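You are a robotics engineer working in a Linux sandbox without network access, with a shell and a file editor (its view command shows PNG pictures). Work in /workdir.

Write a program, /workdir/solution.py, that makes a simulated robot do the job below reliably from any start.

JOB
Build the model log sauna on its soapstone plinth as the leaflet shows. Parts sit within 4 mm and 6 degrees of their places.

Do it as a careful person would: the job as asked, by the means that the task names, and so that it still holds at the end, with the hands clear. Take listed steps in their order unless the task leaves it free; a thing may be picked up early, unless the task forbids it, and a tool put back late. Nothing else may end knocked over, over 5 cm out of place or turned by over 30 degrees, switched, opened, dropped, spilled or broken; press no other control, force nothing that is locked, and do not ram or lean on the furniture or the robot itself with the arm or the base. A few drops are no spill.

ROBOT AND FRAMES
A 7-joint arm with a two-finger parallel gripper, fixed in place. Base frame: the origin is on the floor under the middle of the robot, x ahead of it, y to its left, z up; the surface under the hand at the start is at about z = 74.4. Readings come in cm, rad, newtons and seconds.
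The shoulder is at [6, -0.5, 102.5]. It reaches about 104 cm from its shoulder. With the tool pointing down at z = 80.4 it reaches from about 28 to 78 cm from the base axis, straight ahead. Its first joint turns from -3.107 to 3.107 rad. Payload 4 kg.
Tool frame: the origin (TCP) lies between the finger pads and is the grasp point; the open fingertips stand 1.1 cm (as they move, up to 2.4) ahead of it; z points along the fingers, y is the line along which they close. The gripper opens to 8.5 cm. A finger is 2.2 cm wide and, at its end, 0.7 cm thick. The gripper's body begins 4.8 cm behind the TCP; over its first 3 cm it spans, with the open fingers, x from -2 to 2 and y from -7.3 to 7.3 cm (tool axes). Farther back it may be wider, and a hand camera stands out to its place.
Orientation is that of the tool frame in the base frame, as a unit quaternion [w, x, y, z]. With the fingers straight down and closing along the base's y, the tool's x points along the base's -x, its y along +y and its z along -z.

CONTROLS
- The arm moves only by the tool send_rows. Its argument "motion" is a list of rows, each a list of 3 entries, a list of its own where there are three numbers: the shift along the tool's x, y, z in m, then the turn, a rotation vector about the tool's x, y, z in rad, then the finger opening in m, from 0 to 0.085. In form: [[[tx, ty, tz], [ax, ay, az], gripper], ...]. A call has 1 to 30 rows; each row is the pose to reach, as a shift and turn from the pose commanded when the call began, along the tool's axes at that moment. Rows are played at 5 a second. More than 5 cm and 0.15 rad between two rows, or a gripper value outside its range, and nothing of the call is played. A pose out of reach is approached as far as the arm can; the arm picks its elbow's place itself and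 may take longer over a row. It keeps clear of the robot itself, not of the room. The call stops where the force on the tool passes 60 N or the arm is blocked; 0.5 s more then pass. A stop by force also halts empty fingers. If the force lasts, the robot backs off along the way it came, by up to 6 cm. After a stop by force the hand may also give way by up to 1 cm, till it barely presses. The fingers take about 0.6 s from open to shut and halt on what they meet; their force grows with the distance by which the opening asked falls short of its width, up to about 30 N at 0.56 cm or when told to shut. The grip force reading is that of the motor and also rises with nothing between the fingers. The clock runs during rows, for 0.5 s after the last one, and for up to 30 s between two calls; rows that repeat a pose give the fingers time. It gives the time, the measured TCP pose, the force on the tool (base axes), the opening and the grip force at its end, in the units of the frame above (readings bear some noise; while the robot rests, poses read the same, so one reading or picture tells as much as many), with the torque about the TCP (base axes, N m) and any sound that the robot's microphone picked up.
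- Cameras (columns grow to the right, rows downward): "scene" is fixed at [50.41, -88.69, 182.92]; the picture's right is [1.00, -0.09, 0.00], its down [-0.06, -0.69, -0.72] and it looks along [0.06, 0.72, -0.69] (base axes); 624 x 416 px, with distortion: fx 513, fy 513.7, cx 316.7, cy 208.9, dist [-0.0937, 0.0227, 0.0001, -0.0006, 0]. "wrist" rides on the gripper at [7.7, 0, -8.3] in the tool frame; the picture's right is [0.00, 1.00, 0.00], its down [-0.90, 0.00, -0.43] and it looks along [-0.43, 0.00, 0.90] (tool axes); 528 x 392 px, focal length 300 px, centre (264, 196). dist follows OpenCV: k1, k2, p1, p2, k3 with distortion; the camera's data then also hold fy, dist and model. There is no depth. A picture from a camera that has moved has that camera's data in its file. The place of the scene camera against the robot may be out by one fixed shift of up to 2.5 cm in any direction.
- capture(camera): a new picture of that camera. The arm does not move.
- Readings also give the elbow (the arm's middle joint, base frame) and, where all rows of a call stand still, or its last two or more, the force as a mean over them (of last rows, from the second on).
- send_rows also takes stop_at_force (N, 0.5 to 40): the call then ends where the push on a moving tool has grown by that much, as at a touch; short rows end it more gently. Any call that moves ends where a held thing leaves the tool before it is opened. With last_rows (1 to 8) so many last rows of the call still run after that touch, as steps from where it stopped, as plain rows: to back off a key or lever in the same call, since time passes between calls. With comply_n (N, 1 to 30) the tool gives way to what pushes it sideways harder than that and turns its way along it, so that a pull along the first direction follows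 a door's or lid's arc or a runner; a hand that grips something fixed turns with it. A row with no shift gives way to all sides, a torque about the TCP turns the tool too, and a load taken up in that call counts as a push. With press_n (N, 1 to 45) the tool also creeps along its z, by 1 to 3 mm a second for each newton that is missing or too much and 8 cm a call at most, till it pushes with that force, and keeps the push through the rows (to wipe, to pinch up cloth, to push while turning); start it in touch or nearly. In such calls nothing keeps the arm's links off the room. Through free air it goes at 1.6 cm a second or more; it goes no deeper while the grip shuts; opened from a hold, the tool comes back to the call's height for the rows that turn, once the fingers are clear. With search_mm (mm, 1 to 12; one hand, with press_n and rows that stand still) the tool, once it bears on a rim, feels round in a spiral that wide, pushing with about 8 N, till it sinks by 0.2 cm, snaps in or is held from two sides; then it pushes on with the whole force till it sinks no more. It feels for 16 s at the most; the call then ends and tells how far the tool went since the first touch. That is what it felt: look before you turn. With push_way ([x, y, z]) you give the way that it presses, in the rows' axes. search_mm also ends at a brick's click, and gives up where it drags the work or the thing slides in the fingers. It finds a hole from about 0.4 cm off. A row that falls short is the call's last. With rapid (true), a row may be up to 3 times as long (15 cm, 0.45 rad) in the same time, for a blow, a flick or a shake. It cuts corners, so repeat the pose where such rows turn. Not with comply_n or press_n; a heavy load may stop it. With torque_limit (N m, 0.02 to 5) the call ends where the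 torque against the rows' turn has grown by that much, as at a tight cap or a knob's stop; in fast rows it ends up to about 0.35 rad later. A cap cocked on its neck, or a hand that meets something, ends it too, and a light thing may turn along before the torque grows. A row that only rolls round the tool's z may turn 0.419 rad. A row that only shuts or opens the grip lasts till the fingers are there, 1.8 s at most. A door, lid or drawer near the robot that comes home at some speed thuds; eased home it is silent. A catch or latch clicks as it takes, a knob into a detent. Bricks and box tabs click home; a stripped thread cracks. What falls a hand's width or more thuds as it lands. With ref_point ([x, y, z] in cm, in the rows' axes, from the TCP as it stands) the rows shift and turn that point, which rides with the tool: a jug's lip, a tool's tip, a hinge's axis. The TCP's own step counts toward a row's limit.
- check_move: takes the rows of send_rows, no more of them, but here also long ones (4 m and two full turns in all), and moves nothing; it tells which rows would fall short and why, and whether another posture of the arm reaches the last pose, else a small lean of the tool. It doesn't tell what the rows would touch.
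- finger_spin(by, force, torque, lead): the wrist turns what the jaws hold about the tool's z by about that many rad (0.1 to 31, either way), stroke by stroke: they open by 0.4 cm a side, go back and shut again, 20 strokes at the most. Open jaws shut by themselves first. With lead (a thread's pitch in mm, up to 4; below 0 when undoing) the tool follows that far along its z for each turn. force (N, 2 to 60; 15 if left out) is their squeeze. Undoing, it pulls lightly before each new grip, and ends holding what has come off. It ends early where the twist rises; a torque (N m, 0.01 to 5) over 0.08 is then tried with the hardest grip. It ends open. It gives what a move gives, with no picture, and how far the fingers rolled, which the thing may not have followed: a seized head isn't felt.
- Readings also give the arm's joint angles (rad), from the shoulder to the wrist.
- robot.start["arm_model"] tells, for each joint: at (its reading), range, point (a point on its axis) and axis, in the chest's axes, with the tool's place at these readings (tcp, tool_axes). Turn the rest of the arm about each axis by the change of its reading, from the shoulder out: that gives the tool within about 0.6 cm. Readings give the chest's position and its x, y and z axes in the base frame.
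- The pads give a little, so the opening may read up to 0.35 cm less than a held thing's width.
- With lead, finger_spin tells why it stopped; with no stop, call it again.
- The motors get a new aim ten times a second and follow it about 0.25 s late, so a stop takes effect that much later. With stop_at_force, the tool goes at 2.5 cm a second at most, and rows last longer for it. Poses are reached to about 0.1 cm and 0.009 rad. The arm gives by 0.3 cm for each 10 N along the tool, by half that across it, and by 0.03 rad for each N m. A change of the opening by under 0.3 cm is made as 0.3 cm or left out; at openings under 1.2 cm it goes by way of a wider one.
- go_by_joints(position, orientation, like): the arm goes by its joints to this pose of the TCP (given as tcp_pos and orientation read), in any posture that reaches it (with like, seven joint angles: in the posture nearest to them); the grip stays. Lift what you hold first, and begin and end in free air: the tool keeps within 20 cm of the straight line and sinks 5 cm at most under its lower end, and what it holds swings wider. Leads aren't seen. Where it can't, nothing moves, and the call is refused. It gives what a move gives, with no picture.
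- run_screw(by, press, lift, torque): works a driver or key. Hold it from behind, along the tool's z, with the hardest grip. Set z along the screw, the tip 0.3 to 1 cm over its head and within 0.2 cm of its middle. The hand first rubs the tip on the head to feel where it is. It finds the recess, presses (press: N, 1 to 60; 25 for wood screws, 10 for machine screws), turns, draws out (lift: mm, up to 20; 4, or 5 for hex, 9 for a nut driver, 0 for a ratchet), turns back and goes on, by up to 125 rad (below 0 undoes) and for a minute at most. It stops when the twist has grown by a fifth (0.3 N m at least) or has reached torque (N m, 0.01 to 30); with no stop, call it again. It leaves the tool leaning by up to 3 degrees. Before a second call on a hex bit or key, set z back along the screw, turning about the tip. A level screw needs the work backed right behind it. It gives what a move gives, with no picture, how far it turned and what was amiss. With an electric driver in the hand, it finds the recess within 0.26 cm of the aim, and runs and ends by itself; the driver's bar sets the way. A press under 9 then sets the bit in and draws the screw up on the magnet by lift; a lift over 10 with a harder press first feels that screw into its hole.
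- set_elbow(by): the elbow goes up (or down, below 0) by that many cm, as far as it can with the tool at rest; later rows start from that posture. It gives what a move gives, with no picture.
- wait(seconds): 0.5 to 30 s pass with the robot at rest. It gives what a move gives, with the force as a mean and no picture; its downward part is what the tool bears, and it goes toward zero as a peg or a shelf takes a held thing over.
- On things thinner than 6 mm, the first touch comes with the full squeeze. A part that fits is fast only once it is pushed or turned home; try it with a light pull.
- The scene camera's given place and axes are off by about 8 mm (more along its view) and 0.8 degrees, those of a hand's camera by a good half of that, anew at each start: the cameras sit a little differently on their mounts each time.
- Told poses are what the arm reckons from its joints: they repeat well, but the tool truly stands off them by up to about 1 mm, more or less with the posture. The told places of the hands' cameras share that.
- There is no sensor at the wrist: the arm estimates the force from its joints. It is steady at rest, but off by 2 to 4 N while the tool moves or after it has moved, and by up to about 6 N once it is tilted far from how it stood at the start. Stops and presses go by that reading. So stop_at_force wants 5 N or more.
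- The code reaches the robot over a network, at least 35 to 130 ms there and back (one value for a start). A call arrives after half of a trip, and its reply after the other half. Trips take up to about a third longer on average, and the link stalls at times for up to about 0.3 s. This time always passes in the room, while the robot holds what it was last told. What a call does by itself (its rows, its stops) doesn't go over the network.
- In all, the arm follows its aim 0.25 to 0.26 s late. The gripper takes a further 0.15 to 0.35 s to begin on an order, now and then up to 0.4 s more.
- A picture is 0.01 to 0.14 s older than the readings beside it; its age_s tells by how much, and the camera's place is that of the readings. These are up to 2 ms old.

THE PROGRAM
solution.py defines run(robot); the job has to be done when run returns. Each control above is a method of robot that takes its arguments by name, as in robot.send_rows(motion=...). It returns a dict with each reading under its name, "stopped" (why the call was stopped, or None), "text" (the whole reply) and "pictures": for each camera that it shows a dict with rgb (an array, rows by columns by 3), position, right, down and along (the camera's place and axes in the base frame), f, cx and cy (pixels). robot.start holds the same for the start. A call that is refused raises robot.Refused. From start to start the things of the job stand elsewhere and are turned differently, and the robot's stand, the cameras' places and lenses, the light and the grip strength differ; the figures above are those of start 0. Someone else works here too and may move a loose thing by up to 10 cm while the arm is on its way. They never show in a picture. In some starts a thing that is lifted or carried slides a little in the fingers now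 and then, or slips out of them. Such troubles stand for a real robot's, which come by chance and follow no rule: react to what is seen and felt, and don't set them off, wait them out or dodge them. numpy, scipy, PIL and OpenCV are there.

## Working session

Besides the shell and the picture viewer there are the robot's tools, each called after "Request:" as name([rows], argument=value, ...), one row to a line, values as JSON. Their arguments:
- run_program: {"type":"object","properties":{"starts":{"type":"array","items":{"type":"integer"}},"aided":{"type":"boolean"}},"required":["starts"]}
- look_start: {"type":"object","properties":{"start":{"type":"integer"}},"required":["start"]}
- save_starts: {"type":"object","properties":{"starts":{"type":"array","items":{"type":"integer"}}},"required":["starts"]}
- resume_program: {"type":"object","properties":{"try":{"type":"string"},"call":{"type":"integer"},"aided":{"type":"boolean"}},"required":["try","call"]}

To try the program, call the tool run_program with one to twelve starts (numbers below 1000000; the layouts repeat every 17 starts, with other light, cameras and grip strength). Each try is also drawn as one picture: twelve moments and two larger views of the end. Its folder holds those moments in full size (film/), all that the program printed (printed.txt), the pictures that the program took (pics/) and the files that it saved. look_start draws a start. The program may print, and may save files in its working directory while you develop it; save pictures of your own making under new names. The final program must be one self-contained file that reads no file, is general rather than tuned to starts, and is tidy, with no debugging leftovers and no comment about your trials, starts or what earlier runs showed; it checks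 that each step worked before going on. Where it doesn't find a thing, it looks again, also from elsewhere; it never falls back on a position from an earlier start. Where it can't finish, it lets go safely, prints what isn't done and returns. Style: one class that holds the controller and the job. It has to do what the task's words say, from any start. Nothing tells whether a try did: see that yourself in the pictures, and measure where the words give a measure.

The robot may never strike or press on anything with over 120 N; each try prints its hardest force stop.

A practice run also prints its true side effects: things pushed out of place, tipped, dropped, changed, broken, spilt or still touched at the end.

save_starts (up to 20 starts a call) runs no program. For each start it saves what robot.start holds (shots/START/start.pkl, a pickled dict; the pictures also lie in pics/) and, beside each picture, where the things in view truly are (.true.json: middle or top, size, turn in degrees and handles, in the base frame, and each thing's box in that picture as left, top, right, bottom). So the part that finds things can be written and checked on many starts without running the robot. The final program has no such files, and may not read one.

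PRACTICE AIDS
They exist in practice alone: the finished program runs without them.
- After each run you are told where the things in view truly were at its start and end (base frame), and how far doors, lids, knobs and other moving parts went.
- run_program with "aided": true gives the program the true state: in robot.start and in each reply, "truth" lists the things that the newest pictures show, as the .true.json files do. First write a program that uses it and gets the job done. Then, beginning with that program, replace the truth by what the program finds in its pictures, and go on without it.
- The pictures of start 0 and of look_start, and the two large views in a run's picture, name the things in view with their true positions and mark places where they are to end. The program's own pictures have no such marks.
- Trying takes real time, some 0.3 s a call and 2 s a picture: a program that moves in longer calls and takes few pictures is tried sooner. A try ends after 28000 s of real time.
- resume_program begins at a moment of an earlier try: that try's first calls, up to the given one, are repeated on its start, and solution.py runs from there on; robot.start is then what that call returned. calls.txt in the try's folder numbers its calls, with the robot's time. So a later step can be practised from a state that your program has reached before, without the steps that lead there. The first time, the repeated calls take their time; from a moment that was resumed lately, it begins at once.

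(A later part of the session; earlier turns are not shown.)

```bash
cd /workdir && cat src/c_vision.py
```

```text
# ---------------------------------------------------------------- pictures

HIDDEN, MAT, WOOD, RED, DARK, PALE = range(6)
TINTS = {"wood": [WOOD], "dark": [DARK, RED, PALE], "paint": [RED, PALE, DARK], "stone": [WOOD, RED, DARK, PALE]}
FLAT, FREE = (0, 1, 5), (0, 1, 2, 3, 4, 5)      # shifts along and turns about x, y, z that a fit may make
CELL = 0.25                                     # of maps of the table
THREE_SIDES = ((-75, -10, 25), (0, 25, 27), (75, 0, 25))        # close views: side, lean and distance
ALL_SIDES = ((-150, 5, 25), (-85, -25, 25), (-75, 42, 28), (0, 25, 27), (75, 42, 28), (85, -25, 25), (150, 5, 25))


def read_picture(picture, gap):
    rgb = np.float32(picture["rgb"])
    axes = Rotation.from_matrix(np.array([picture["right"], picture["down"], picture["along"]]).T)
    told = pose(picture["position"], axes.as_matrix())
    red, green, blue = cv2.split(np.log(cv2.GaussianBlur(rgb, (0, 0), 0.9) + 8))
    return SimpleNamespace(told=told, camera=told, tool=told @ inv(MOUNT), gap=gap, size=rgb.shape[1::-1],
                           f=picture["f"], centre=np.array([picture["cx"], picture["cy"]]) - 0.5,
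                           soft=cv2.GaussianBlur(16 * np.sqrt(rgb), (0, 0), 0.6), light=green,
                           hues=np.dstack([1.5 * green - red - 0.5 * blue, red - green, red - blue]))


def palette_of(views):
    """Greenness, warmth and yellowness of the mat and of grey things in this light, and the wood's yellowness."""
    hues = np.vstack([v.hues[::3, ::3].reshape(-1, 3) for v in views])
    light = np.hstack([v.light[::3, ::3].ravel() for v in views])
    mat, grey = np.array([0.3, -0.2, 0]), np.zeros(3)
    for _ in range(3):
        greens = (hues[:, 0] > 0.7 * grey[0] + 0.3 * mat[0]) & (hues[:, 1] < grey[1] - 0.03) & (light < 5.1)
        mat = np.median(hues[greens], axis=0) if greens.any() else mat
        greys = (np.abs(hues[:, 0]) < 0.5 * mat[0]) & (np.abs(hues[:, 2]) < 0.25) & (light > 4.6) & (light < 5.5)
        grey = np.median(hues[greys], axis=0) if greys.mean() > 0.02 else grey
    yellows = [[0.7]]
    for view in views:
        classify(view, (mat - grey, grey, 0.7))
        cells = np.argwhere(grown(view.labels == MAT, -2))[:, ::-1]
        if len(cells):
            yellows.append(view.hues[(view.labels == WOOD) & (filled(view.size, [cells]) > 0), 2] - grey[2])
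    return mat - grey, grey, np.clip(np.median(np.hstack(yellows)), 0.45, 1.1)


def classify(view, palette):
    mat, grey, timber = palette
    green, warm, yellow = cv2.split(view.hues - np.float32(grey))
    mat_like = (green > 0.5 * mat[0]) & (warm < mat[1] / 2 + 0.1)
    level = np.median(view.light[mat_like] if mat_like.any() else view.light)
    mat_like &= view.light < min(level + 0.9, 5.35)
    wood = yellow > timber * np.maximum(0.3, 0.62 - 0.5 * (view.light - level))
    labels = np.select([mat_like, green < -0.3, wood, view.light < level + 0.12], [MAT, RED, WOOD, DARK], PALE)
    view.fingers = silhouette(view, hand_shape(round(view.gap, 1)).pieces[:8], view.tool, 3)
    view.labels = np.where(view.fingers, HIDDEN, labels).astype(np.uint8)
    view.matness = cv2.GaussianBlur(np.float32(mat_like), (0, 0), 1.0)


def pixels(view, points):
    seen = apply(inv(view.camera), points)
    return seen[..., :2] / np.maximum(seen[..., 2:], 0.5) * view.f + view.centre


def framed(view, at, margin=4):
    return ((at > margin) & (at < np.array(view.size) - 1 - margin)).all(-1)


def pick(image, at):
    column, row = np.moveaxis(np.rint(at).astype(int), -1, 0)
    return image[row.clip(0, image.shape[0] - 1), column.clip(0, image.shape[1] - 1)]


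def grown(mask, by):
    disc = cv2.getStructuringElement(cv2.MORPH_ELLIPSE, (2 * abs(by) + 1,) * 2)
    return (cv2.dilate if by > 0 else cv2.erode)(np.uint8(mask), disc) > 0


def filled(size, polygons):
    mask = np.zeros(size[::-1], np.uint8)
    for corners in polygons:
        cv2.fillConvexPoly(mask, cv2.convexHull(np.int32(np.rint(corners * 8))), 1, shift=3)
    return mask


def silhouette(view, pieces, T, grow=0):
    return grown(filled(view.size, [pixels(view, apply(T, v)) for v in pieces]), grow)


def in_sight(view, points, things):
    """Which points show in a view, hidden neither by the fingers nor by these things."""
    at = pixels(view, points)
    shows = framed(view, at) & ~pick(view.fingers, at)
    for thing in things:
        back = inv(thing.pose)
        eye, local = apply(back, view.camera[:3, 3]), apply(back, points)
        behind = shows & (ray_entries(thing.shape.bounds, eye, local)[:, 0] < 1)
        shows[behind] = ray_entries(thing.shape.core, eye, local[behind]).min(1) >= 0.999
    return shows


def visible_edges(thing, view, others):
    """The edge samples of a thing that show in a view; the last column is 1 or -1 on its outline."""
    edges = thing.shape.edges
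    edges = edges[in_sight(view, apply(thing.pose, edges[:, :3]), [thing] + [t for t in others if t is not thing])]
    at, across = edge_pixels(thing, view, edges)
    own = silhouette(view, thing.shape.pieces, thing.pose)
    return np.c_[edges, 1.0 * pick(own, at - 1.6 * across) - pick(own, at + 1.6 * across)]


def edge_pixels(thing, view, edges):
    at = pixels(view, apply(thing.pose, edges[:, :3]))
    along = pixels(view, apply(thing.pose, edges[:, :3] + 0.05 * edges[:, 3:6])) - at
    return at, along[:, ::-1] * (1, -1) / (np.linalg.norm(along, axis=1, keepdims=True) + 1e-9)


def find_edges(view, at, across, reach, outward=None):
    """Offsets (pixels) and weights of the nearest colour edges, or, with outward, of the rims of the mat."""
    steps = np.arange(-reach - 1, reach + 1.01, 0.5)
    along = across[:, None, None, ::-1] * (1, -1) * np.array([-1.3, 0, 1.3])[:, None]
    grid = np.float32(at[:, None, None] + across[:, None, None] * steps[:, None, None] + along).reshape(len(at), -1, 2)
    image = view.soft if outward is None else view.matness
    profile = cv2.remap(image, grid, None, cv2.INTER_CUBIC, borderMode=cv2.BORDER_REPLICATE)
    profile = profile.reshape(len(at), len(steps), 3, -1).mean(2)
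    change = profile[:, 2:] - profile[:, :-2]
    slope = np.linalg.norm(change, axis=2) if outward is None else 60 * change[..., 0] * outward[:, None]
    before, here, after, steps = slope[:, :-2], slope[:, 1:-1], slope[:, 2:], steps[2:-2]
    merit = np.where((here >= before) & (here > after), here.clip(0, 25) * np.exp(-(steps / reach) ** 2), 0)
    best = np.arange(len(at)), merit.argmax(1)
    bend = np.minimum(before[best] - 2 * here[best] + after[best], -1e-6)
    weight = ((here[best] - 3) / 12).clip(0, 1) * (merit[best] > 0)
    return np.where(weight > 0, steps[best[1]] + 0.25 * (before[best] - after[best]) / bend, 0), weight


def fit(thing, views, others=(), free=FLAT, outline=(), edges=(3, 2, 2), axes=np.eye(3), mount=False):
    """Moves a thing till its model lies on the pictures: first its outline, then all its edges.

    outline and edges list how far (pixels) each round searches. With mount, the camera's seat on the hand
    is fitted too. Returns the share of the model's edges that the pictures bear out.
    """
    support, shown = 0.0, None
    for reach, rough in [(r, True) for r in outline] + [(r, False) for r in edges]:
        if shown is None:
            shown = [visible_edges(thing, view, others) for view in views]
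        frame = pose(apply(thing.pose, thing.shape.middle), axes)
        rows = []
        for view, samples in zip(views, shown):
            samples = samples[samples[:, -1] != 0] if rough else samples
            if len(samples) > 3:
                at, across = edge_pixels(thing, view, samples)
                offset, weight = find_edges(view, at, across, reach, samples[:, -1] if rough else None)
                seen = apply(inv(view.camera) @ thing.pose, samples[:, :3])
                pull = np.c_[across, -(across * seen[:, :2]).sum(1) / seen[:, 2]] * view.f / seen[:, 2:]
                back = inv(frame) @ view.camera
                local = pull @ back[:3, :3].T
                moves = np.c_[local, np.cross(apply(back, seen), local)][:, free]
                rows.append(np.c_[offset, weight, np.abs(samples[:, 3]) > 0.7, moves, -np.c_[pull, np.cross(seen, pull)] * mount])
        if not rows:
            return 0.0
        rows = np.vstack(rows)
        offset, weight, lengthwise, J = rows[:, 0], rows[:, 1], rows[:, 2] > 0, rows[:, 3:]
        damping = np.diag(np.where(np.r_[free, FREE] < 3, 10, 300))
        miss = offset
        for scale in np.geomspace(0.6 * reach, 0.8 if rough else 0.35, 8):
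            trust = weight / (1 + (miss / scale) ** 2)
            step = np.linalg.solve(J.T @ (J * trust[:, None]) + damping, J.T @ (trust * offset))
            miss = offset - J @ step
        twist = np.eye(6)[:, free] @ step[:-6]
        thing.pose = frame @ pose(twist[:3], twist[3:]) @ inv(frame) @ thing.pose
        for view in views:
            view.camera = view.camera @ pose(step[-6:-3], step[-3:])
        borne_out = (np.abs(miss) < (1.5 if rough else 0.75)) * np.minimum(4 * weight, 1)
        say = 1 / np.where(lengthwise, lengthwise.sum(), (~lengthwise).sum()).clip(15)
        support = borne_out @ say / (say.sum() + 0.05)
        if np.abs(J @ step).max() > 1.5:
            shown = None
    return support


def edge_field(view):
    """The edges of a picture as vectors at twice their normals' angle; faint and strong ones count nearly alike."""
    dx, dy = (cv2.Sobel(view.soft, -1, *order, scale=0.125) for order in ((1, 0), (0, 1)))
    field = np.dstack([(dx * dx - dy * dy).sum(2), 2 * (dx * dy).sum(2)])
    return field / (cv2.dilate(np.linalg.norm(field, axis=2), np.ones((5, 5)))[..., None] + 20)


def landmarks(thing, view, others):
    """Points on a thing (in its own frame) at which a view shows an edge, and the edge field there."""
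    field = edge_field(view)
    row, column = np.nonzero(silhouette(view, thing.shape.pieces, thing.pose, 1) & (np.linalg.norm(field, axis=2) > 0.4))
    crosswise = field[row, column, 0] < 0.25
    chosen = np.hstack([np.flatnonzero(group)[::1 + group.sum() // most] for group, most in ((crosswise, 400), (~crosswise, 80))])
    row, column = row[chosen], column[chosen]
    camera = inv(thing.pose) @ view.camera
    eye, rays = camera[:3, 3], np.c_[(np.c_[column, row] - view.centre) / view.f, np.ones(len(row))] @ camera[:3, :3].T
    depth = ray_entries(thing.shape.planes - np.float32([0, 0, 0, 0.05]), eye, eye + rays).min(1).clip(0, 100)
    points = eye + rays * depth[:, None]
    keep = (depth < 100) & in_sight(view, apply(thing.pose, points), others)
    return points[keep], field[row, column][keep]


def model_marks(thing, view, others):
    """Like landmarks, for the edges of a thing's model that run across the picture."""
    edges = visible_edges(thing, view, others)
    x, y = edge_pixels(thing, view, edges)[1].T
    return edges[abs(y) > 0.5, :3], np.c_[x * x - y * y, 2 * x * y][abs(y) > 0.5]


def likeness(points, marks, view, field, poses):
    """For each pose of a thing, how well a view's edge field repeats its landmarks (1: fully)."""
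    if not len(points):
        return np.zeros(len(poses))
    seen = np.float32(inv(view.camera) @ poses)[:, :3] @ np.float32(np.c_[points, np.ones(len(points))].T)
    at = np.float32(seen[:, :2] / np.maximum(seen[:, 2:], 0.5) * view.f + view.centre[:, None])
    found = cv2.remap(field, at[:, 0], at[:, 1], cv2.INTER_CUBIC)
    return found.reshape(len(poses), -1) @ marks.ravel() / (marks ** 2).sum()


def joined(things):
    """Things that stand together as one thing, in the frame of the first."""
    back = inv(things[0].pose)
    pieces = [apply(back @ t.pose, v) for t in things for v in t.shape.pieces]
    edges = [np.c_[apply(back @ t.pose, t.shape.edges[:, :3]), t.shape.edges[:, 3:6] @ (back @ t.pose)[:3, :3].T] for t in things]
    return thing_of(things[0].kind, things[0].pose, SimpleNamespace(**{**vars(things[0].shape), "pieces": pieces, "edges": np.vstack(edges)}))


def coverage(thing, views):
    """How much (square cm) of a thing's silhouettes falls on each colour class."""
    areas = np.zeros(6)
    for view in views:
        counts = np.bincount(view.labels[silhouette(view, thing.shape.pieces, thing.pose, -1)], minlength=6)
        areas += counts * (np.linalg.norm(thing.pose[:3, 3] - view.camera[:3, 3]) / view.f) ** 2
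    areas[HIDDEN] = 1e-6
    return areas


def colours_match(thing, areas, least=0.5):
    """Whether hardly any of a thing's silhouette falls on the mat, and at least that share on its own colours."""
    return areas[MAT] < 0.1 * areas.sum() and areas[TINTS[thing.shape.colour]].sum() >= least * areas.sum()


def best_views(views, point, count):
    """The views that show a point nearest and most squarely, and from different sides."""
    def cost(view):
        at, way = pixels(view, point), view.camera[:3, 3] - point
        off = np.linalg.norm(at - view.centre + (0, 40)) / view.f
        alike = sum(np.exp(-3 * np.linalg.norm(unit(way) - unit(v.camera[:3, 3] - point))) for v in chosen)
        return np.linalg.norm(way) * (1 + off ** 2) + 40 * pick(view.fingers, at) + 50 * alike

    chosen, left = [], [v for v in views if framed(v, pixels(v, point))]
    while left and len(chosen) < count:
        chosen.append(left.pop(int(np.argmin([cost(v) for v in left]))))
    return chosen


def table_votes(views, corner, size, height, screens=()):
    """For each cell of a level map, how many views see each colour class through it and past the screens."""
    votes = np.zeros((6, *size[::-1]), np.float32)
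    for view in views:
        lens = np.array([[view.f, 0, view.centre[0]], [0, view.f, view.centre[1]], [0, 0, 1]])
        H = lens @ inv(view.camera)[:3] @ np.array([[CELL, 0, corner[0]], [0, CELL, corner[1]], [0, 0, height], [0, 0, 1]])
        labels = view.labels.copy()
        for thing in screens:
            labels[silhouette(view, thing.shape.pieces, thing.pose, 4) & (labels != MAT)] = HIDDEN
        labels = cv2.warpPerspective(labels, H, size, flags=cv2.INTER_NEAREST | cv2.WARP_INVERSE_MAP)
        depth = H[2, 0] * np.arange(size[0]) + H[2, 1] * np.arange(size[1])[:, None] + H[2, 2]
        votes += labels * ((depth > 5) & (depth < 70)) == np.arange(6)[:, None, None]
    votes[HIDDEN] = 0
    return votes


def placement(blob, corner, shape, rest):
    """The level pose at which the footprint of a shape, resting so, best matches a patch of the map."""
    def match(angle):
        T = spin("z", angle) @ rest
        inside = filled((2 * half + 1,) * 2, [apply(T, shape.corners)[:, :2] / CELL + half])
        score = cv2.filter2D(patch, -1, np.float32(1.6 * inside - 0.6 * grown(inside, 3)) / inside.sum(),
                             borderType=cv2.BORDER_CONSTANT)
        _, best, _, at = cv2.minMaxLoc(score)
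        return best, angle, pose((*(corner + CELL * np.array(at)), 0)) @ T

    patch = np.float32(blob)
    half = int(np.linalg.norm(apply(rest, shape.corners)[:, :2], axis=1).max() / CELL) + 4
    angle = max(map(match, range(0, 180, 6)))[1]
    score, _, T = max(map(match, angle + np.arange(-3, 3.1, 1.5)))
    return score, T


def footprint(shape, T):
    return cv2.convexHull(np.float32(apply(T, shape.corners)[:, :2]))[:, 0]


def misfit(shape, A, B):
    """Distance (cm) and angle (degrees) between two poses of a shape, its symmetries allowed for."""
    middle = pose(shape.middle)
    return min((apart(A @ S @ middle, B @ middle) for S in shape.same), key=lambda gap: gap[1])


def headings(thing, step):
    """Copies of a thing, turned about its middle in steps of so many degrees; none looks like another."""
    middle, copies = pose(apply(thing.pose, thing.shape.middle)), []
    for turn in range(0, 360, step):
        T = middle @ spin("z", turn) @ inv(middle) @ thing.pose
        if all(misfit(thing.shape, T, other.pose)[1] > 1 for other in copies):
            copies.append(thing_of(thing.kind, T))
    return copies


def depth_map(view, things):
    """For each pixel, the depth at which its ray meets one of these things."""
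    rows, columns = np.mgrid[1:view.size[1]:3, 1:view.size[0]:3]
    ahead = np.c_[(np.c_[columns.ravel(), rows.ravel()] - view.centre) / view.f, np.ones(rows.size)]
    depth = np.full(rows.size, 1e3)
    for thing in things:
        camera = inv(thing.pose) @ view.camera
        eye, points = camera[:3, 3], apply(camera, ahead)
        hit = ray_entries(thing.shape.bounds, eye, points)[:, 0] < depth
        depth[hit] = np.minimum(depth[hit], ray_entries(thing.shape.planes, eye, points[hit]).min(1))
    return cv2.resize(depth.reshape(rows.shape), view.size, interpolation=cv2.INTER_NEAREST) * ~view.fingers


def stray_signs(view, things, colour):
    """What a view shows beyond the known things: how far each pixel is from a strange edge of each of
    eight directions, whether it speaks for a part of this colour, and the depth up to which one would show."""
    field = edge_field(view)
    strong, angle = np.linalg.norm(field, axis=2) > 0.55, np.arctan2(field[..., 1], field[..., 0])
    known = np.full(strong.shape, np.nan, np.float32)
    for thing in things:
        for at, (x, y) in zip(*edge_pixels(thing, view, visible_edges(thing, view, things))):
            cv2.line(known, *np.rint(at + np.outer((-2, 2), (y, -x))).astype(int).tolist(), 2 * np.arctan2(y, x), 3)
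    strange = strong & ~(np.cos(angle - known) > 0.8) & ~view.fingers & ~grown(view.labels == MAT, -1)
    gaps = [cv2.distanceTransform(np.uint8(~strange | (np.cos(angle - k * np.pi / 4) < 0.8)), cv2.DIST_L2, 3) for k in range(8)]
    alike = filled(view.size, [pixels(view, apply(t.pose, v)) for t in things if t.shape.colour in (colour, "stone") for v in t.shape.pieces])
    tint = np.where(grown(np.isin(view.labels, TINTS[colour]), 2), 0.5 * ~grown(alike, 4), -1.0)
    depth = depth_map(view, things)
    depth[[0, -1]] = depth[:, [0, -1]] = 0
    return np.dstack(gaps).ravel(), np.float32(tint).ravel(), np.float32(depth).ravel()


def stray_score(edges, poses, view, signs, blur):
    """For each pose, how well a part with these edge samples accounts for a view's stray signs."""
    gaps, tint, depth = signs
    seen = np.float32(inv(view.camera) @ poses)[:, :3]
    at, way, one, other = ((seen[..., :3].reshape(-1, 3) @ np.float32(edges[:, k:k + 3].T)).reshape(len(poses), 3, -1) for k in (0, 3, 6, 9))
    at += seen[..., 3:]
    x, y, z = at[:, 0] / at[:, 2].clip(1), at[:, 1] / at[:, 2].clip(1), at[:, 2]
    column, row = (np.int32(v * view.f + (c + 0.5)).clip(0, n - 1) for v, c, n in zip((x, y), view.centre.tolist(), view.size))
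    cell = row * view.size[0] + column
    direction = np.int32(np.arctan2(way[:, 1] - y * way[:, 2], way[:, 0] - x * way[:, 2]) * (8 / np.pi) + 12.5) & 7
    shows = (z < depth[cell] + 0.4) & (((one * at).sum(1) < 0) | ((other * at).sum(1) < 0))
    return (shows * (np.exp(-gaps[8 * cell + direction] / blur) - 0.2 + 0.4 * tint[cell])).mean(1)


def find_stray(kind, low, high, views, things):
    """A part whose middle is between two corners and that lies anyhow on or against other things, or None."""
    def scores(poses, samples, blur):
        some = edges[dice.permutation(len(edges))[:samples]]
        return np.mean([stray_score(some, poses, view, sign, blur) for view, sign in zip(views, signs)], axis=0)

    def scattered(poses, count, shift):
        more = poses[np.arange(count) % len(poses)]
        moves = dice.normal(size=(count, 6)) * shift * dice.exponential(size=(count, 1))
        more[:, :3, :3] = more[:, :3, :3] @ Rotation.from_rotvec(1.5 * moves[:, 3:] / levers).as_matrix()
        more[:, :3, 3] += moves[:, :3]
        return np.vstack([poses, more])

    shape, dice = SHAPES[kind], np.random.default_rng()
    signs = [stray_signs(view, things, shape.colour) for view in views]
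    edges = shape.edges - np.r_[shape.middle, np.zeros(9)]
    levers = np.linalg.norm((shape.high - shape.middle) * (1 - np.eye(3)), axis=1)
    best, most = None, 0.04
    for _ in range(8):
        poses = np.tile(np.eye(4), (30000, 1, 1))
        poses[:, :3, :3] = Rotation.from_quat(dice.normal(size=(len(poses), 4))).as_matrix()
        poses[:, :3, 3] = dice.uniform(low, high, (len(poses), 3))
        for keep, shift in zip(np.geomspace(600, 10, 12).astype(int), np.geomspace(1.2, 0.1, 12)):
            poses = scattered(poses[np.argsort(-scores(poses, 48, 2 + 10 * shift))[:keep]], 800 + 8 * keep, shift)
        thing = thing_of(kind, poses[0] @ pose(-shape.middle))
        support = fit(thing, views, things, FREE, edges=(5, 3, 2, 2))
        merit = support * scores((thing.pose @ pose(shape.middle))[None], len(edges), 2)[0]
        thing.merit = merit, support  #D
        if support > 0.42 and merit > most and all(room_between(shape, thing.pose, t.shape, t.pose, 0) > -0.3 for t in things):
            best, most = thing, merit
    return best


def top_sign(kind, T, views, things):
    """How plainly a stove's stones or a door's window show where they would with the part at T."""
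    if kind == "stove":
        normal, grid = T[:3, 2], (np.linspace(-0.7, 0.7, 5), np.linspace(-0.7, 0.7, 5), [3.3])
    else:
        normal, grid = T[:3, 1], (np.linspace(-0.4, 0.4, 4), (-0.61, 0.61), np.linspace(4.25, 5, 4))
    points, signs = apply(T, list(itertools.product(*grid))), [[0.12] * 4]
    for view in views:
        if abs(unit(view.camera[:3, 3] - points[0]) @ normal) > 0.3:
            image = np.linalg.norm(edge_field(view), axis=2) if kind == "stove" else np.isin(view.labels, (MAT, DARK))
            signs.append(pick(image, pixels(view, points[in_sight(view, points, things)])))
    return np.hstack(signs).mean()
```

```bash
cd /workdir && cat src/d_arm.py src/e_see.py
```

```text
# ---------------------------------------------------------------- controller and job

class SaunaBuilder:
    """Finds the kit with the hand's camera and builds the sauna, part by part."""

    def __init__(self, robot):
        self.robot = robot
        self.note(robot.start)
        self.aim = self.tool                # the pose last commanded
        model = robot.start["arm_model"]
        joints = np.array(model["point"] + [model["tcp"]]) + robot.start["chest position"]
        self.shoulder = np.r_[joints[0, :2], joints[1, 2]]
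        self.upper_arm, self.forearm, self.hand_length = np.linalg.norm(np.diff(joints[1::2], axis=0), axis=1)
        self.span = self.upper_arm + self.forearm - 1.1
        self.limits = np.array(model["range"])
        self.grip = min(self.gap, 8.5)      # the opening last asked for
        self.mount_error = np.eye(4)        # of the hand's camera, found by survey()
        self.table = 74.4                   # nominal until survey() has measured it
        self.palette = None
        self.mat = None                     # outline of the green mat
        self.plinth = None
        self.loose = []                     # what is known to lie on the mat
        self.built = []                     # what sits on the plinth
        self.held = None                    # the part in the fingers
        self.grasp = None                   # how it was gripped
        self.hold = None                    # its pose in the tool frame
        self.marks = None                   # its landmarks, as it looked when it was gripped
        self.misses = []                    # tool poses of grasps that came to nothing
        self.house_moved = False

    # ------------------------------------------------------------ arm

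    def note(self, reply):
        w, x, y, z = reply["orientation"]
        self.tool = pose(reply["tcp_pos"], Rotation.from_quat([x, y, z, w]).as_matrix())
        self.gap = reply["finger_gap"]
        self.reply = reply

    def wrist(self, T):
        return T[:3, 3] - T[:3, 2] * self.hand_length - self.shoulder

    def joints_for(self, T, margin=0.2):
        """The elbow-up posture for a tool pose, or None where the arm can't take it with ease."""
        w, a, b = self.wrist(T), self.upper_arm, self.forearm
        d = np.linalg.norm(w)
        if not 30 < d <= self.span + 0.3 * (margin < 0.2):
            return None
        base = np.arctan2(w[1], w[0])
        elbow = np.arccos((d * d - a * a - b * b) / (2 * a * b))
        lift = np.arccos(w[2] / d) - np.arctan2(b * np.sin(elbow), a + b * np.cos(elbow))
        R = inv(pose(turn=(0, 0, base)) @ pose(turn=(0, lift + elbow, 0))) @ T
        q = np.array([base, lift, 0, elbow, -np.arctan2(R[1, 2], R[0, 2]), np.arccos(np.clip(R[2, 2], -1, 1)),
                      np.arctan2(R[2, 1], R[2, 0])])
        easy = q[1] > margin - 0.1 and q[5] > margin and abs(q[4]) < 2.2 - margin
        return q if easy and np.all((q > self.limits[:, 0] + margin) & (q < self.limits[:, 1] - margin)) else None

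    def drawn_in(self, T, radius=np.inf):
        """T, shifted level toward the shoulder till the wrist is within reach and within that radius."""
        w = self.wrist(T)
        out = np.hypot(w[0], w[1])
        excess = max(0, out - min(radius, np.sqrt((self.span - 0.05) ** 2 - w[2] ** 2)))
        return pose((*(-w[:2] * excess / out), 0)) @ T

    def bearing(self, point):
        return np.degrees(np.arctan2(*(np.asarray(point)[:2] - self.shoulder[:2])[::-1]))

    @staticmethod
    def line(A, B, step=3.0):
        length, angle = apart(A, B)
        count = int(max(length / step, angle / 8.3)) + 1
        return [between(A, B, (i + 1) / count) for i in range(count)]

    def swing(self, A, B):
        """Poses from A to B round the robot's axis, the hand rolling the way that its last joint allows."""
        def parameters(T):
            w = self.wrist(T)
            base = np.arctan2(w[1], w[0])
            R = pose(turn=(0, 0, -base)) @ T
            tilt = np.cross((0, 0, -1), R[:3, 2])
            tilt *= np.arccos(np.clip(-R[2, 2], -1, 1)) / max(np.linalg.norm(tilt), 1e-9)
            return np.array([base, np.hypot(w[0], w[1]), T[2, 3], *tilt[:2], heading(pose(turn=-tilt) @ R)])

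        def tool(base, out, z, tilt_x, tilt_y, roll):
            T = pose(turn=(0, 0, base)) @ pose((out, 0, 0), (tilt_x, tilt_y, 0)) @ spin("z", roll) @ spin("x", 180)
            T[:3, 3] = *(self.shoulder + T[:3, 3] + T[:3, 2] * self.hand_length)[:2], z
            return self.drawn_in(T)

        a, b = parameters(A), parameters(B)
        rough = [tool(*v) for v in np.linspace(a, b, 9)]
        length, angle = 8 * np.max([apart(p, q) for p, q in zip(rough, rough[1:])], axis=0)
        time = np.linspace(0, 1, int(max(length / 3.2, angle / 5.8)) + 3)[1:-1]
        return [tool(*(a + (b - a) * s)) for s in time - 0.06 * np.sin(2 * np.pi * time)] + [B]

    def play(self, path, **options):
        """Sends the tool through these poses. False where it is stopped on the way or falls short."""
        while path:
            path = self.line(self.aim, path[0], 4.8) + path[1:]
            back, poses, path = inv(self.aim), path[:30], path[30:]
            rows = [[(T[:3, 3] / 100).tolist(), rotvec(T).tolist(), self.grip / 100] for T in (back @ T for T in poses)]
            self.note(self.robot.send_rows(motion=rows, **options))
            short, askew = apart(self.tool, poses[-1])
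            if self.reply["stopped"] or short > 0.5 or askew > 2 or "ound" in self.reply["text"]: self.trace("  play", "%.2f %.1f" % (short, askew), self.reply["stopped"], [l for l in self.reply["text"].split("\n") if "ound" in l or "reach" in l])  #D
            self.aim = self.tool if self.reply["stopped"] or short > 0.6 or askew > 2.5 else poses[-1]
            if self.reply["stopped"] or short > 1.5 or askew > 5:
                return False
        return True

    def move(self, T, step=3.0, **options):
        return self.play(self.line(self.aim, T, step), **options)

    def settle(self, T):
        """Goes gently to T and rests there; a miss that stays is taken out of the commanded pose."""
        for more in (True, True, False):
            if not self.play(self.line(self.aim, T, 0.5) + [T] * 3, stop_at_force=TOUCH):
                return False
            short, askew = apart(self.tool, T)
            if not more or short < 0.065 and askew < 0.4:
                return True
            self.aim = between(self.aim, self.tool, 0.7)

    def rise(self, by):
        T = self.drawn_in(raised(self.aim, by))
        self.play(self.line(self.aim, T, 1.5) + [T])

        self.grip = float(np.clip(opening, 0, 8.5))
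        self.play([self.aim] * 2)

    def things(self):
        return self.loose + self.built + ([self.plinth] if self.plinth else [])

    def known(self, without=None):
        return [t for t in self.things() if t.kind != "lump" and t is not without]

    def room(self, shape, T, cap, without=None):
        """Free room between a solid at T and the things on the table, told up to cap."""
        corners = apply(T, shape.corners)
        room = cap
        for thing in self.things():
            other = apply(thing.pose, thing.shape.corners)
            if thing is not without and (other.min(0) - cap < corners.max(0)).all() \
                    and (other.max(0) + cap > corners.min(0)).all():
                room = min(room, room_between(shape, T, thing.shape, thing.pose, cap))
        return room

    def headroom(self, shape, T):
        return apply(T, shape.corners)[:, 2].min() - self.table

    def is_clear(self, T, margin):
        """Whether the forearm, the hand and what it holds keep that margin from everything."""
        wrist = self.wrist(T)
        forearm = pose(self.shoulder + wrist, Rotation.align_vectors([-wrist], [[1, 0, 0]])[0].as_matrix())
        solids = [(hand_shape(round(max(self.gap, self.grip), 1)), T, margin), (FOREARM, forearm, margin)]
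        solids += [(self.held.shape, T @ self.hold, margin + 0.7)] if self.held else []
        return all(min(self.headroom(shape, at), self.room(shape, at, least)) >= least for shape, at, least in solids)

    def travel(self, T):
        """Takes the hand to T, over whatever stands on the way."""
        path = [self.aim] + self.swing(self.aim, T)
        needed = [P[2, 3] + next((up for up in range(36) if self.is_clear(self.drawn_in(raised(P, up)), 1.8)), 36)
                  for P in path]
        index = np.arange(len(path))
        heights = (needed - 2.5 * (np.abs(index[:, None] - index) - 1).clip(0)).max(1)
        stops = [self.drawn_in(raised(P, z - P[2, 3])) for P, z in zip(path, heights)]
        stops = [self.aim, stops[0], *stops, stops[-1], T, T, T]
        return self.play([P for A, B in zip(stops, stops[1:]) for P in self.line(A, B, 4.8)])

    def stand_by(self):
        """Takes the hand high over the table and, going by the joints, puts the elbow on top."""
        self.rise(max(0, self.table + 36 - self.aim[2, 3]))
        T = pose((*self.shoulder[:2], self.table + 36)) @ spin("z", self.bearing(self.aim[:3, 3])) @ pose((45, 0, 0)) @ spin("x", 180)
        x, y, z, w = Rotation.from_matrix(T[:3, :3]).as_quat().tolist()
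        self.note(self.robot.go_by_joints(position=T[:3, 3].tolist(), orientation=[w, x, y, z],
                                          like=self.joints_for(T, 0.05).tolist()))
        self.aim = self.tool

    @staticmethod
    def aimed(target, side, lean, way):
        """Tool pose whose camera, on that side (degrees) of the hand, faces the target from so far."""
        T = spin("z", side) @ spin("x", 180) @ spin("y", lean)
        T[:3, 3] = np.asarray(target) - apply(T @ MOUNT, (0, 0, way))
        return T

    # ------------------------------------------------------------ seeing

    def prepare(self, views):
        for view in views:
            view.camera = view.told @ self.mount_error
            classify(view, self.palette)
        return views

    def look(self):
        view = read_picture(self.robot.capture(camera="wrist")["pictures"]["wrist"], self.gap)
        self.snapshot(view)  #D
        return self.prepare([view])[0]

    def look_at(self, point, side=0, lean=25, way=45):
        """A view of a point; side turns the camera from the outer side of the hand. None if there is no room."""
        for more in (0, 6, -6, 12, -12, 20, -20, 30, -30):
            T = self.aimed(point, self.bearing(point) + side, lean + more, way)
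            if self.joints_for(T) is not None and self.is_clear(T, 2) and self.travel(T):
                return self.look()
        return None

    def outline_mat(self, views):
        corner, size = self.shoulder[:2] - 120, (int(240 / CELL),) * 2
        votes = table_votes(views, corner, size, self.table)
        patches, count = ndimage.label(grown(grown(votes[MAT] > 0.5 * votes.sum(0), -3), 3))
        if not count:
            return None
        sizes = np.bincount(patches.ravel())[1:]
        cells = np.argwhere(np.isin(patches, 1 + np.flatnonzero(sizes > 0.05 * sizes.max())))
        return cv2.convexHull(np.float32(corner + CELL * cells[:, ::-1]))[:, 0]

    def detect(self, views, kinds, known=(), rough=False):
        """What lies on the mat besides the known things. What is none of these kinds comes back as a lump."""
        corner = self.mat.min(0)
        size = tuple(int(n) for n in (self.mat.max(0) - corner) / CELL)
        open_cells = grown(filled(size, [(self.mat - corner) / CELL]), -3)
        found, fresh, votes = [], list(known), None
        while True:
            if votes is None or any(t.shape.high[2] > 4 for t in fresh):
                votes = table_votes(views, corner, size, self.table + 0.9, [*known, *found])
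            open_cells &= ~grown(filled(size, [(footprint(t.shape, t.pose) - corner) / CELL for t in fresh]), 2)
            taken = open_cells & (votes[MAT] < 0.2 * votes.sum(0))
            patches, count = ndimage.label(grown(grown(taken, -2), 2))
            sizes = np.bincount(patches.ravel())[1:] * CELL ** 2
            if not count or sizes.max() < 2.5:
                return found
            window = ndimage.find_objects(patches)[sizes.argmax()]
            blob = patches[window] == sizes.argmax() + 1
            origin = corner + CELL * np.array([window[1].start, window[0].start])
            colours = votes[:, window[0], window[1]][:, blob].sum(1)
            thing = self.explain(blob, origin, colours / colours.sum(), views, kinds, [*known, *found], rough)
            fresh = [thing] if thing else []
            if not thing:
                open_cells[window] &= ~blob
                thing = self.lump(origin + CELL * np.argwhere(blob)[:, ::-1])
            found.append(thing)

    def lump(self, cells):
        centre, sides, angle = cv2.minAreaRect(np.float32(cells))
        height = np.clip(1.3 * min(sides), 2.5, 29 if max(sides) > 30 else 8)
        shape = solid([box(sides[0] / 2 + 0.1, sides[1] / 2 + 0.1, (0, height))])
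        return thing_of("lump", pose((*centre, self.table)) @ spin("z", angle), shape)

    def explain(self, blob, origin, colours, views, kinds, others, rough):
        """The part that accounts best for a patch of the map, or None."""
        others = [t for t in others if t.kind != "lump"]
        guesses = []
        for kind in kinds:
            shape = SHAPES[kind]
            for rest in shape.rests[:1 if shape.colour == "stone" else None]:
                area = cv2.contourArea(footprint(shape, rest))
                if blob.sum() * CELL ** 2 * colours[TINTS[shape.colour]].sum() > 0.35 * area:
                    score, T = placement(blob, origin, shape, rest)
                    if score > 0.3:
                        guesses.append((score * area, kind, raised(T, self.table)))
        best, most, largest = None, 0, 0
        for area, kind, T in sorted(guesses, key=lambda guess: -guess[0]):
            if area < 0.5 * largest:
                break
            shape = SHAPES[kind]
            near = best_views(views, apply(T, shape.middle), 3)
            sides = cv2.minAreaRect(footprint(shape, T))[1]
            for thing in headings(thing_of(kind, T), 90 if min(sides) > 0.7 * max(sides) else 180) if near else []:
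                guess = thing.pose
                if rough:
                    support = fit(thing, near[:1], (), (0, 1, 2, 5), (12, 8, 4), (4, 3, 2))
                else:
                    support = fit(thing, near, others, FLAT, (10, 6, 3), (2, 2))
                areas = coverage(thing, near[:1] if rough else near)
                merit = (areas[TINTS[shape.colour]].sum() - 4 * areas[MAT]) / len(near) * support ** 2
                merit *= 1.15 if T[2, 2] > 0.99 else 1
                thing.support, thing.wrong = support, areas[MAT] / areas.sum()  #D
                if getattr(self, "verbose", 0): self.trace("guess", kind, T[:2, 3].round(), np.round(T[2, :3]), round(heading(thing.pose)), "%.2f %.3f %.1f" % (support, thing.wrong, merit), areas.round())  #D
                if support > 0.4 and colours_match(thing, areas) and merit > most and apart(thing.pose, guess)[0] < 4 \
                        and all(room_between(shape, thing.pose, t.shape, t.pose, 0) > -0.4 for t in others):
                    best, most, largest = thing, merit, max(largest, area)
        return best

    def sweep(self):
        """Views from above of as much of the mat as the hand can get over."""
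        spots = [(*(self.shoulder + apply(spin("z", angle), (radius, 0, 0)))[:2], self.table)
                 for radius, step in ((36, 34), (58, 22), (80, 17)) for angle in np.arange(-7, 8) * step if abs(angle) < 125]
        self.grip = 8.5
        views = [self.look()]
        while True:
            if not self.plinth:
                self.mat = self.outline_mat(views)
            if self.mat is None:
                wanted = [spot for spot in spots if abs(self.bearing(spot)) < 70]
            else:
                beyond = 3 if len(views) > 3 else 20
                wanted = [spot for spot in spots if cv2.pointPolygonTest(self.mat, spot[:2], True) > -beyond]
            if not wanted:
                return views
            spot = min(wanted, key=lambda at: np.linalg.norm(at[:2] - views[-1].camera[:2, 3]))
            spots.remove(spot)
            views += filter(None, [self.look_at(spot)])

    def solve_mount(self, plinth, views):
        """Fits the plinth and the camera's seat on the hand together. Whether the pictures bear both out."""
        if fit(plinth, self.prepare(views), (), (0, 1, 2, 5), (20, 14, 10, 6, 4), (4, 3, 3, 2, 2, 2), mount=True) < 0.5:
            return False
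        self.plinth, self.table = plinth, plinth.pose[2, 3]
        self.mount_error = inv(views[0].told) @ views[0].camera
        return True

    def look_round(self, point, ways=THREE_SIDES):
        return list(filter(None, [self.look_at(point, *way) for way in ways]))

    def survey(self):
        """Finds the plinth, calibrates the camera on it and lists the loose things. False without a plinth."""
        views = self.sweep()
        self.palette = palette_of(views)
        found = self.detect(self.prepare(views), ["plinth"], rough=True) if self.mat is not None else []
        for plinth in [t for t in found if t.kind == "plinth"]:
            far = best_views(views, plinth.pose[:3, 3], 8)
            if self.solve_mount(plinth, far):
                self.loose = self.detect(self.prepare(views), ["leaflet", "roof"], [plinth], rough=True)
                close = self.look_round(apply(plinth.pose, (0, 0, FLOOR)), ALL_SIDES)
                if self.solve_mount(plinth, close + far):
                    self.trace("survey", len(views), len(close), self.plinth.pose[:3, 3])  #D
                    self.mat = self.outline_mat(self.prepare(views))
                    self.take_stock(self.prepare(views + close))
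                    return True
        self.trace("NOTE no plinth")  #D
        return False

    def confirm(self, thing, views):
        """Whether a loose thing is about where it was thought to be, either way round; its pose is brought up to date."""
        others = self.known(thing)
        trial, support = None, -1
        for start, outline in itertools.product(headings(thing, 180), ((8, 4), ())):
            guess = thing_of(thing.kind, start.pose)
            found = fit(guess, views, others, FLAT, outline, (3, 2, 2))
            if found > support + 0.03:
                trial, support = guess, found
        off = misfit(thing.shape, trial.pose, thing.pose)[0]
        self.trace("  confirm", thing.kind, "%.2f" % support, "%.2f %.1f" % misfit(thing.shape, trial.pose, thing.pose), coverage(trial, views).round())  #D
        if support < 0.42 or not colours_match(trial, coverage(trial, views), 0.25) or off > 0.6:
            return False
        thing.pose = trial.pose
        return True

    def take_stock(self, views=None, suspect=None):
        """Lists the loose things, with closer looks at whatever has changed or doesn't agree with the kit."""
        def changed(thing):
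            return not any(t.kind == thing.kind and misfit(t.shape, t.pose, thing.pose)[0] < 0.5 for t in before)

        views, before = views or self.sweep(), [t for t in self.loose if t is not suspect]
        due = Counter(kind for _, kind, _ in leaflet_steps()[len(self.built):])
        for sides in ((-50, 50), (0, 140), ()):
            self.loose = self.detect(views, [*due, "leaflet"], [self.plinth, *self.built])
            seen = Counter(t.kind for t in self.loose if t.kind != "leaflet")
            self.trace("stock", len(views), "miss", dict(due - seen), "extra", dict(seen - due), [(t.kind, t.pose[:3, 3], t.pose[2, :3]) for t in self.loose if t.kind == "lump" or not upright(t)])  #D
            doubtful = [t for t in self.loose if t.kind in seen - due and due - seen
                        or t.kind in due and (not upright(t) or suspect and changed(t))]
            if not doubtful:
                break
            for thing, side in itertools.product(doubtful[:7], sides):
                views += filter(None, [self.look_at(middle_of(thing), side, 5, 27)])
        self.hunt(due - seen, suspect or self.plinth)
        for thing in self.loose:
            if thing.kind in ("stove", "door") and not upright(thing):
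                self.find_top(thing)

    def hunt(self, missing, near):
        """Looks for missing parts in unexplained heaps, on the house and near a thing."""
        lumps = sorted((t for t in self.loose if t.kind == "lump"), key=lambda t: apart(t.pose, near.pose)[0])
        for place in lumps[:3] + [self.plinth] + [near] * (near is not self.plinth):
            if not missing:
                return
            top = max(apply(t.pose, t.shape.corners)[:, 2].max() for t in (self.plinth, *self.built))
            point = np.r_[place.pose[:2, 3], top - 1 if place is self.plinth else self.table + 2]
            views = self.look_round(point, ALL_SIDES)
            for kind in list(missing.elements()) if len(views) > 1 else []:
                part = find_stray(kind, np.r_[point[:2] - 13, self.table + 0.8], point + (13, 13, 4), views, self.known())
                self.trace("NOTE hunt", kind, place.kind, len(views), part and (middle_of(part), part.pose[2, :3], np.array(part.merit)))  #D
                if part and self.headroom(part.shape, part.pose) > -0.3:
                    missing -= Counter([kind])
                    self.loose = [part] + [t for t in self.loose if t.kind != "lump"
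                                           or room_between(t.shape, t.pose, part.shape, part.pose, 1) >= 1]

    def find_top(self, thing):
        """Tells which end of a toppled stove or door is its top."""
        side = np.degrees(np.arctan2(thing.pose[1, 2], thing.pose[0, 2])) - self.bearing(middle_of(thing))
        side += 90 * (thing.kind == "door")
        views = self.look_round(middle_of(thing), [(side + turn, -15, 23) for turn in (-20, 20, 160, 200)])
        ways = [thing.pose, thing.pose @ pose((0, 0, thing.shape.high[2])) @ spin("x", 180)]
        self.trace("NOTE top", np.array([top_sign(thing.kind, T, views, self.known()) for T in ways]))  #D
        thing.pose = max(ways, key=lambda T: top_sign(thing.kind, T, views, self.known()))

    def house_stands(self, view):
        """False where a view shows that the plinth, with what is built on it, is no longer where it was."""
        house, others = joined([self.plinth, *self.built]), self.things() + [self.held]
        if len(visible_edges(house, view, others)) < 150:
            return True
        in_place = colours_match(house, coverage(house, [view]), 0)
        support = fit(house, [view], others, FLAT, edges=(6, 3, 2))
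        self.trace("  house %.2f %.2f" % (support, apart(house.pose, self.plinth.pose)[0]), in_place)  #D
        return in_place and support > 0.18 and (support < 0.4 or apart(house.pose, self.plinth.pose)[0] < 0.3)

    def find_house(self):
        """Brings the place of the plinth, with what is built on it, up to date."""
        if not self.built:
            self.survey()
            return
        views = self.sweep()
        self.loose = self.detect(views, ["plinth", "leaflet", "roof"], rough=True)
        for T in [self.plinth.pose] + [t.pose for t in self.loose if t.kind == "plinth"]:
            members = [thing_of(t.kind, T @ inv(self.plinth.pose) @ t.pose) for t in (self.plinth, *self.built)]
            house = joined(members)
            if fit(house, self.look_round(apply(T, (0, 0, 4))), members, (0, 1, 2, 5), (10, 5), (4, 3, 2)) > 0.45:
                for thing, member in zip((self.plinth, *self.built), members):
                    thing.pose = house.pose @ inv(T) @ member.pose
                break
        self.take_stock(views)

    def match_hold(self, view, marks, shifts, drops, swings):
        """Moves the hold by the slide that best explains a view; small slides are preferred. Tells the likeness."""
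        part, y = view.tool @ self.hold, view.tool[:3, 1]
        down = way_in(y, part)
        pivot = pose(apply(view.tool @ self.grasp.hold, self.grasp.point), np.c_[np.cross(y, down), y, down])
        amounts, changes = slides(shifts, drops, swings)
        poses = pivot @ changes @ inv(pivot) @ part
        scores = likeness(*marks, view, edge_field(view), poses)
        best = np.argmax(scores - np.abs(amounts) @ (0.25, 0.05, 0.008) - 0.025 * amounts.any(1))
        self.hold = inv(view.tool) @ poses[best]
        return scores[best]

    def check_grip(self, view):
        """Finds where the part lies between the pads that have just closed. False if it isn't there."""
        part = thing_of(self.grasp.part.kind, view.tool @ self.hold)
        others = self.known(self.grasp.part)
        score = self.match_hold(view, model_marks(part, view, others), np.arange(-35, 36) / 50, [0], [0])
        part.pose = view.tool @ self.hold
        self.marks = landmarks(part, view, others)
        areas = coverage(part, [view])
        support = fit(part, [view], others, FLAT)
        self.trace("  gripped %.2f %.2f %.2f" % (score, support, areas[MAT] / areas.sum()), apply(self.hold @ inv(self.grasp.hold), (0, 0, 1.4)) - (0, 0, 1.4))  #D
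        return score > 0.2 and support > 0.3 and colours_match(part, areas, 0)

    def check_hold(self, view):
        """Follows the held part where it has slid or swung in the fingers. False if it can't be made out."""
        before = self.hold  #D
        shows = in_sight(view, apply(view.tool @ self.hold, self.marks[0]), self.things())
        marks = [column[shows] for column in self.marks]
        self.match_hold(view, marks, [0], np.arange(-10, 37) * 0.06, np.arange(-60, 61) / 2)
        score = self.match_hold(view, marks, np.arange(-3, 4) * 0.03, np.arange(-4, 5) / 50, np.arange(-4, 5) / 5)
        self.held.pose = view.tool @ self.hold
        self.trace("  hold %.2f" % score, (apply(self.hold @ inv(before), (0, 0, 1.4)) - (0, 0, 1.4))[[0, 2]], "%.1f" % np.degrees(rotvec(self.hold @ inv(before)))[1])  #D
        if apart(self.hold, before)[0] > 0.08 or apart(self.hold, before)[1] > 0.9: self.trace("SLID")  #D
        return score > 0.22
```

```bash
cd /workdir && cat src/f_plan.py
```

```text
    # ------------------------------------------------------------ planning

    def grasps(self, part):
        """Ways of gripping a part that the arm can reach, the plainest first.

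        The hand leans about its closing axis. For a far part it may also come askew or tilted,
        so that the closing pads turn the part to themselves.
        """
        tilts = (0, -12, 12, -24, 24, -36, 36) if part.kind == "gable" else (0, -12, 12)
        skews = (0, -15, 15, -30, 30, -45, 45) if part.shape.colour == "wood" else (0, -12, 12)
        ways = itertools.product(pinches(part.kind), (1, -1), range(-55, 56, 5), skews, tilts if upright(part) else [0])
        ways = [(way[0][0] + abs(way[2]) / 20 + abs(way[3]) / 10 + abs(way[4]) / 6 + 2 * any(way[3:]), way) for way in ways]
        for cost, ((_, point, axis, width, bite), side, lean, skew, tilt) in sorted(ways, key=lambda way: way[0]):
            y = side * part.pose[:3, axis]
            if abs(y[2]) > 0.75 and (part.kind, axis) != ("gable", 1):
                continue
            z = way_in(y, part.pose)
            square = pose(apply(part.pose, point), np.c_[np.cross(y, z), y, z])
            pads = square @ spin("z", skew) @ spin("x", tilt)
            T = pads @ spin("y", lean) @ pose((0, 0, bite - fingertip(width)))
            slant = np.radians(max(abs(skew), abs(tilt)))
            least = (width + 3.6 * np.sin(slant)) / np.cos(slant)
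            if least > 7.5 or self.joints_for(T) is None:
                continue
            low = min(self.headroom(hand_shape(round(gap, 1)), T) for gap in (width, least + 1))
            T = pose(pads[:3, 2] * max(0, 0.3 - low) / min(pads[2, 2], -0.5)) @ T
            turned = pads @ inv(square) @ part.pose
            if low > 0.1 - bite and room_between(hand_shape(round(width + 0.2, 1)), T, part.shape, turned, 0.1) > 0.03:
                yield SimpleNamespace(part=part, point=point, cost=cost, tool=T, way_in=pads[:3, 2], width=width,
                                      least=least, hold=inv(T) @ turned, turned=turned)

    def tightness(self, grasp):
        """Chooses the opening for a grasp and tells what its lack of room costs."""
        options = []
        for spare, cost in ((1.6, 0), (0.9, 0.3)):
            gap = round(min(grasp.least + spare, 8.5), 1)
            room = min(self.room(hand_shape(gap), pose(-back * grasp.way_in) @ grasp.tool, 0.6, grasp.part)
                       for back in (0, 2.5))
            options.append((cost + 3 * (0.6 - room) + 20 * max(0, 0.1 - room) + 10 * (room < -0.05), gap, room))
        cost, grasp.opening, grasp.room = min(options)
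        cost += 3 * sum(np.less(apart(grasp.tool, T), (1, 18)).all() for T in self.misses)
        if apart(grasp.turned, grasp.part.pose)[1] > 1:
            swept = [between(grasp.part.pose, grasp.turned, share) for share in (0.3, 0.65, 1)]
            cost += 10 * (0.5 - min(self.room(grasp.part.shape, T, 0.5, grasp.part) for T in swept))
        return cost

    def hand_room(self, grasp, T):
        """The room that the hand has at T, shut and opened to let go; below 0 it has none or can't get there."""
        if self.joints_for(T, 0.05) is None:
            return -1
        hands = [hand_shape(round(grasp.width + spare, 1)) for spare in (0, RELEASE)]
        return min(min(self.room(hand, T, 0.5, grasp.part), self.headroom(hand, T) + 0.2) for hand in hands)

    def seating(self, grasp, hold, goal):
        """The cost and the part's pose for the best way to set it, held so, on goal."""
        best = np.inf, None
        for same in grasp.part.shape.same:
            T = goal @ same @ inv(hold)
            joints = self.joints_for(T) if T[2, 2] < -0.5 else None
            if joints is not None and self.joints_for(raised(T, 7)) is not None:
                room = self.hand_room(grasp, T)
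                cost = 6 * (0.5 - room) + 0.1 * abs(joints[6])
                if room > 0.05 and cost < best[0]:
                    best = cost, goal @ same
        return best

    def landings(self, grasp, hold):
        """The resting poses in which a part, held so, can be set on the mat, with their costs; best first."""
        kind, shape, found = grasp.part.kind, grasp.part.shape, []
        hand = hand_shape(round(grasp.width + RELEASE, 1))
        for rest, same in itertools.product(shape.rests, shape.same):
            T = rest @ same @ inv(hold)
            if T[2, 2] < -0.5 and apply(T, hand.corners)[:, 2].min() > -0.1:
                found.append((8 * turns_to_go(kind, rest) + 5 * (1 + T[2, 2]) ** 2, rest @ same))
        return sorted(found, key=lambda landing: landing[0])

    def choose(self, parts, goal=None):
        """The best grasp on any of these parts for getting it to goal, or just elsewhere. None if there is none."""
        best, least = None, 50
        for part in parts:
            floor = 0 if upright(part) else 5 + 8 * max(0, turns_to_go(part.kind, part.pose) - 1)
            for grasp in self.grasps(part):
                if grasp.cost + floor >= least:
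                    break
                cost = grasp.cost
                if not upright(part):
                    cost += 5 + min([20] + [cost for cost, _ in self.landings(grasp, grasp.hold)])
                if cost < least:
                    cost += self.tightness(grasp)
                if cost < least and upright(part) and goal is not None:
                    cost += min(self.seating(grasp, grasp.hold, goal)[0], 5)
                if cost < least:
                    best, least = grasp, cost
        if best: self.trace("choose", best.part.kind, best.part.pose[:3, 3], "cost %.2f %.2f" % (best.cost, least), best.opening, best.hold[:3, 3], best.tool[:3, 2])  #D
        return best

    def astray(self, part):
        """Whether a part lies on or against something and not just on the mat."""
        return not any((np.abs(part.pose @ same - raised(rest, self.table))[2] < (0.06, 0.06, 0.06, 0.3)).all()
                       for rest, same in itertools.product(part.shape.rests, part.shape.same))

    def next_grasp(self, kind, goal):
        """A grasp on a part of this kind, on one that is astray first; or on a neighbour that bars the way to it."""
        parts = [t for t in self.loose if t.kind == kind]
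        parts = [t for t in parts if self.astray(t)] or parts
        grasp = self.choose(parts, goal)
        if grasp and grasp.room > -0.05 and len(self.misses) % 4 < 3:
            return grasp
        clearing = self.choose([t for t in self.loose if t.kind not in ("lump", "leaflet") and t not in parts
                                and any(room_between(t.shape, t.pose, p.shape, p.pose, 2.5) < 2.5 for p in parts)])
        return clearing if clearing and clearing.room > -0.05 else grasp

    def perch(self):
        """A pose for a gable that is held flat: on the walls, its peak jutting out to be taken by a level hand."""
        best, least = None, np.inf
        for end, shift in itertools.product((0, 180), (0, -1, 1)):
            T = self.plinth.pose @ spin("z", end) @ pose((6.5, shift, FLOOR + 6 * COURSE + 2.16)) @ spin("z", 90) @ spin("x", 90)
            cost, spot = self.seating(self.grasp, self.hold, T)
            if spot is not None and self.room(self.held.shape, raised(spot, 1), 0.5) >= 0.5:
                grasp = self.choose([thing_of("gable", spot)])
                if grasp and cost + grasp.cost + abs(shift) < least:
                    best, least = spot, cost + grasp.cost + abs(shift)
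        return self.free_spot() if best is None else best

    def free_spot(self):
        """A pose on a clear, near part of the mat in which the held part can be set, as upright as may be.

        A part that has to be turned over again is laid so that the hand can lean to it from the side.
        """
        kind, shape, now = self.held.kind, self.held.shape, self.aim @ self.hold
        for _, rest in self.landings(self.grasp, self.hold):
            spots, turns = [], turns_to_go(kind, rest)
            axis = min([2] + [axis for _, _, axis, _, _ in pinches(kind) if abs(rest[2, axis]) < 0.5])
            for radius, angle, turn in itertools.product(range(38, 72, 4), range(-72, 73, 4), range(0, 360, 30)):
                about = spin("z", self.bearing(now[:3, 3]) + angle)
                at = (self.shoulder + apply(about, (radius, 0, 0)))[:2]
                inside = cv2.pointPolygonTest(self.mat, at.tolist(), True)
                if inside > 2:
                    T = pose((*at, self.table)) @ about @ spin("z", turn) @ rest
                    cost = np.linalg.norm(at - now[:2, 3]) + apart(T, now)[1] / 8 + abs(radius - 54) / 2
                    spots.append((cost + 2 * max(0, 14 - inside) + 40 * turns * (T[:3, axis] @ about[:3, 1]) ** 2, T))
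            spots.sort(key=lambda spot: spot[0])
            for margin, (_, T) in itertools.product((7, 4, 2, 1)[not turns:], spots):
                if all(cv2.pointPolygonTest(self.mat, p.tolist(), True) > margin for p in footprint(shape, T)) \
                        and self.room(shape, T, margin) >= margin:
                    cost, spot = self.seating(self.grasp, self.hold, T)
                    if cost < 2.9:
                        return spot
        return self.grasp.turned
```

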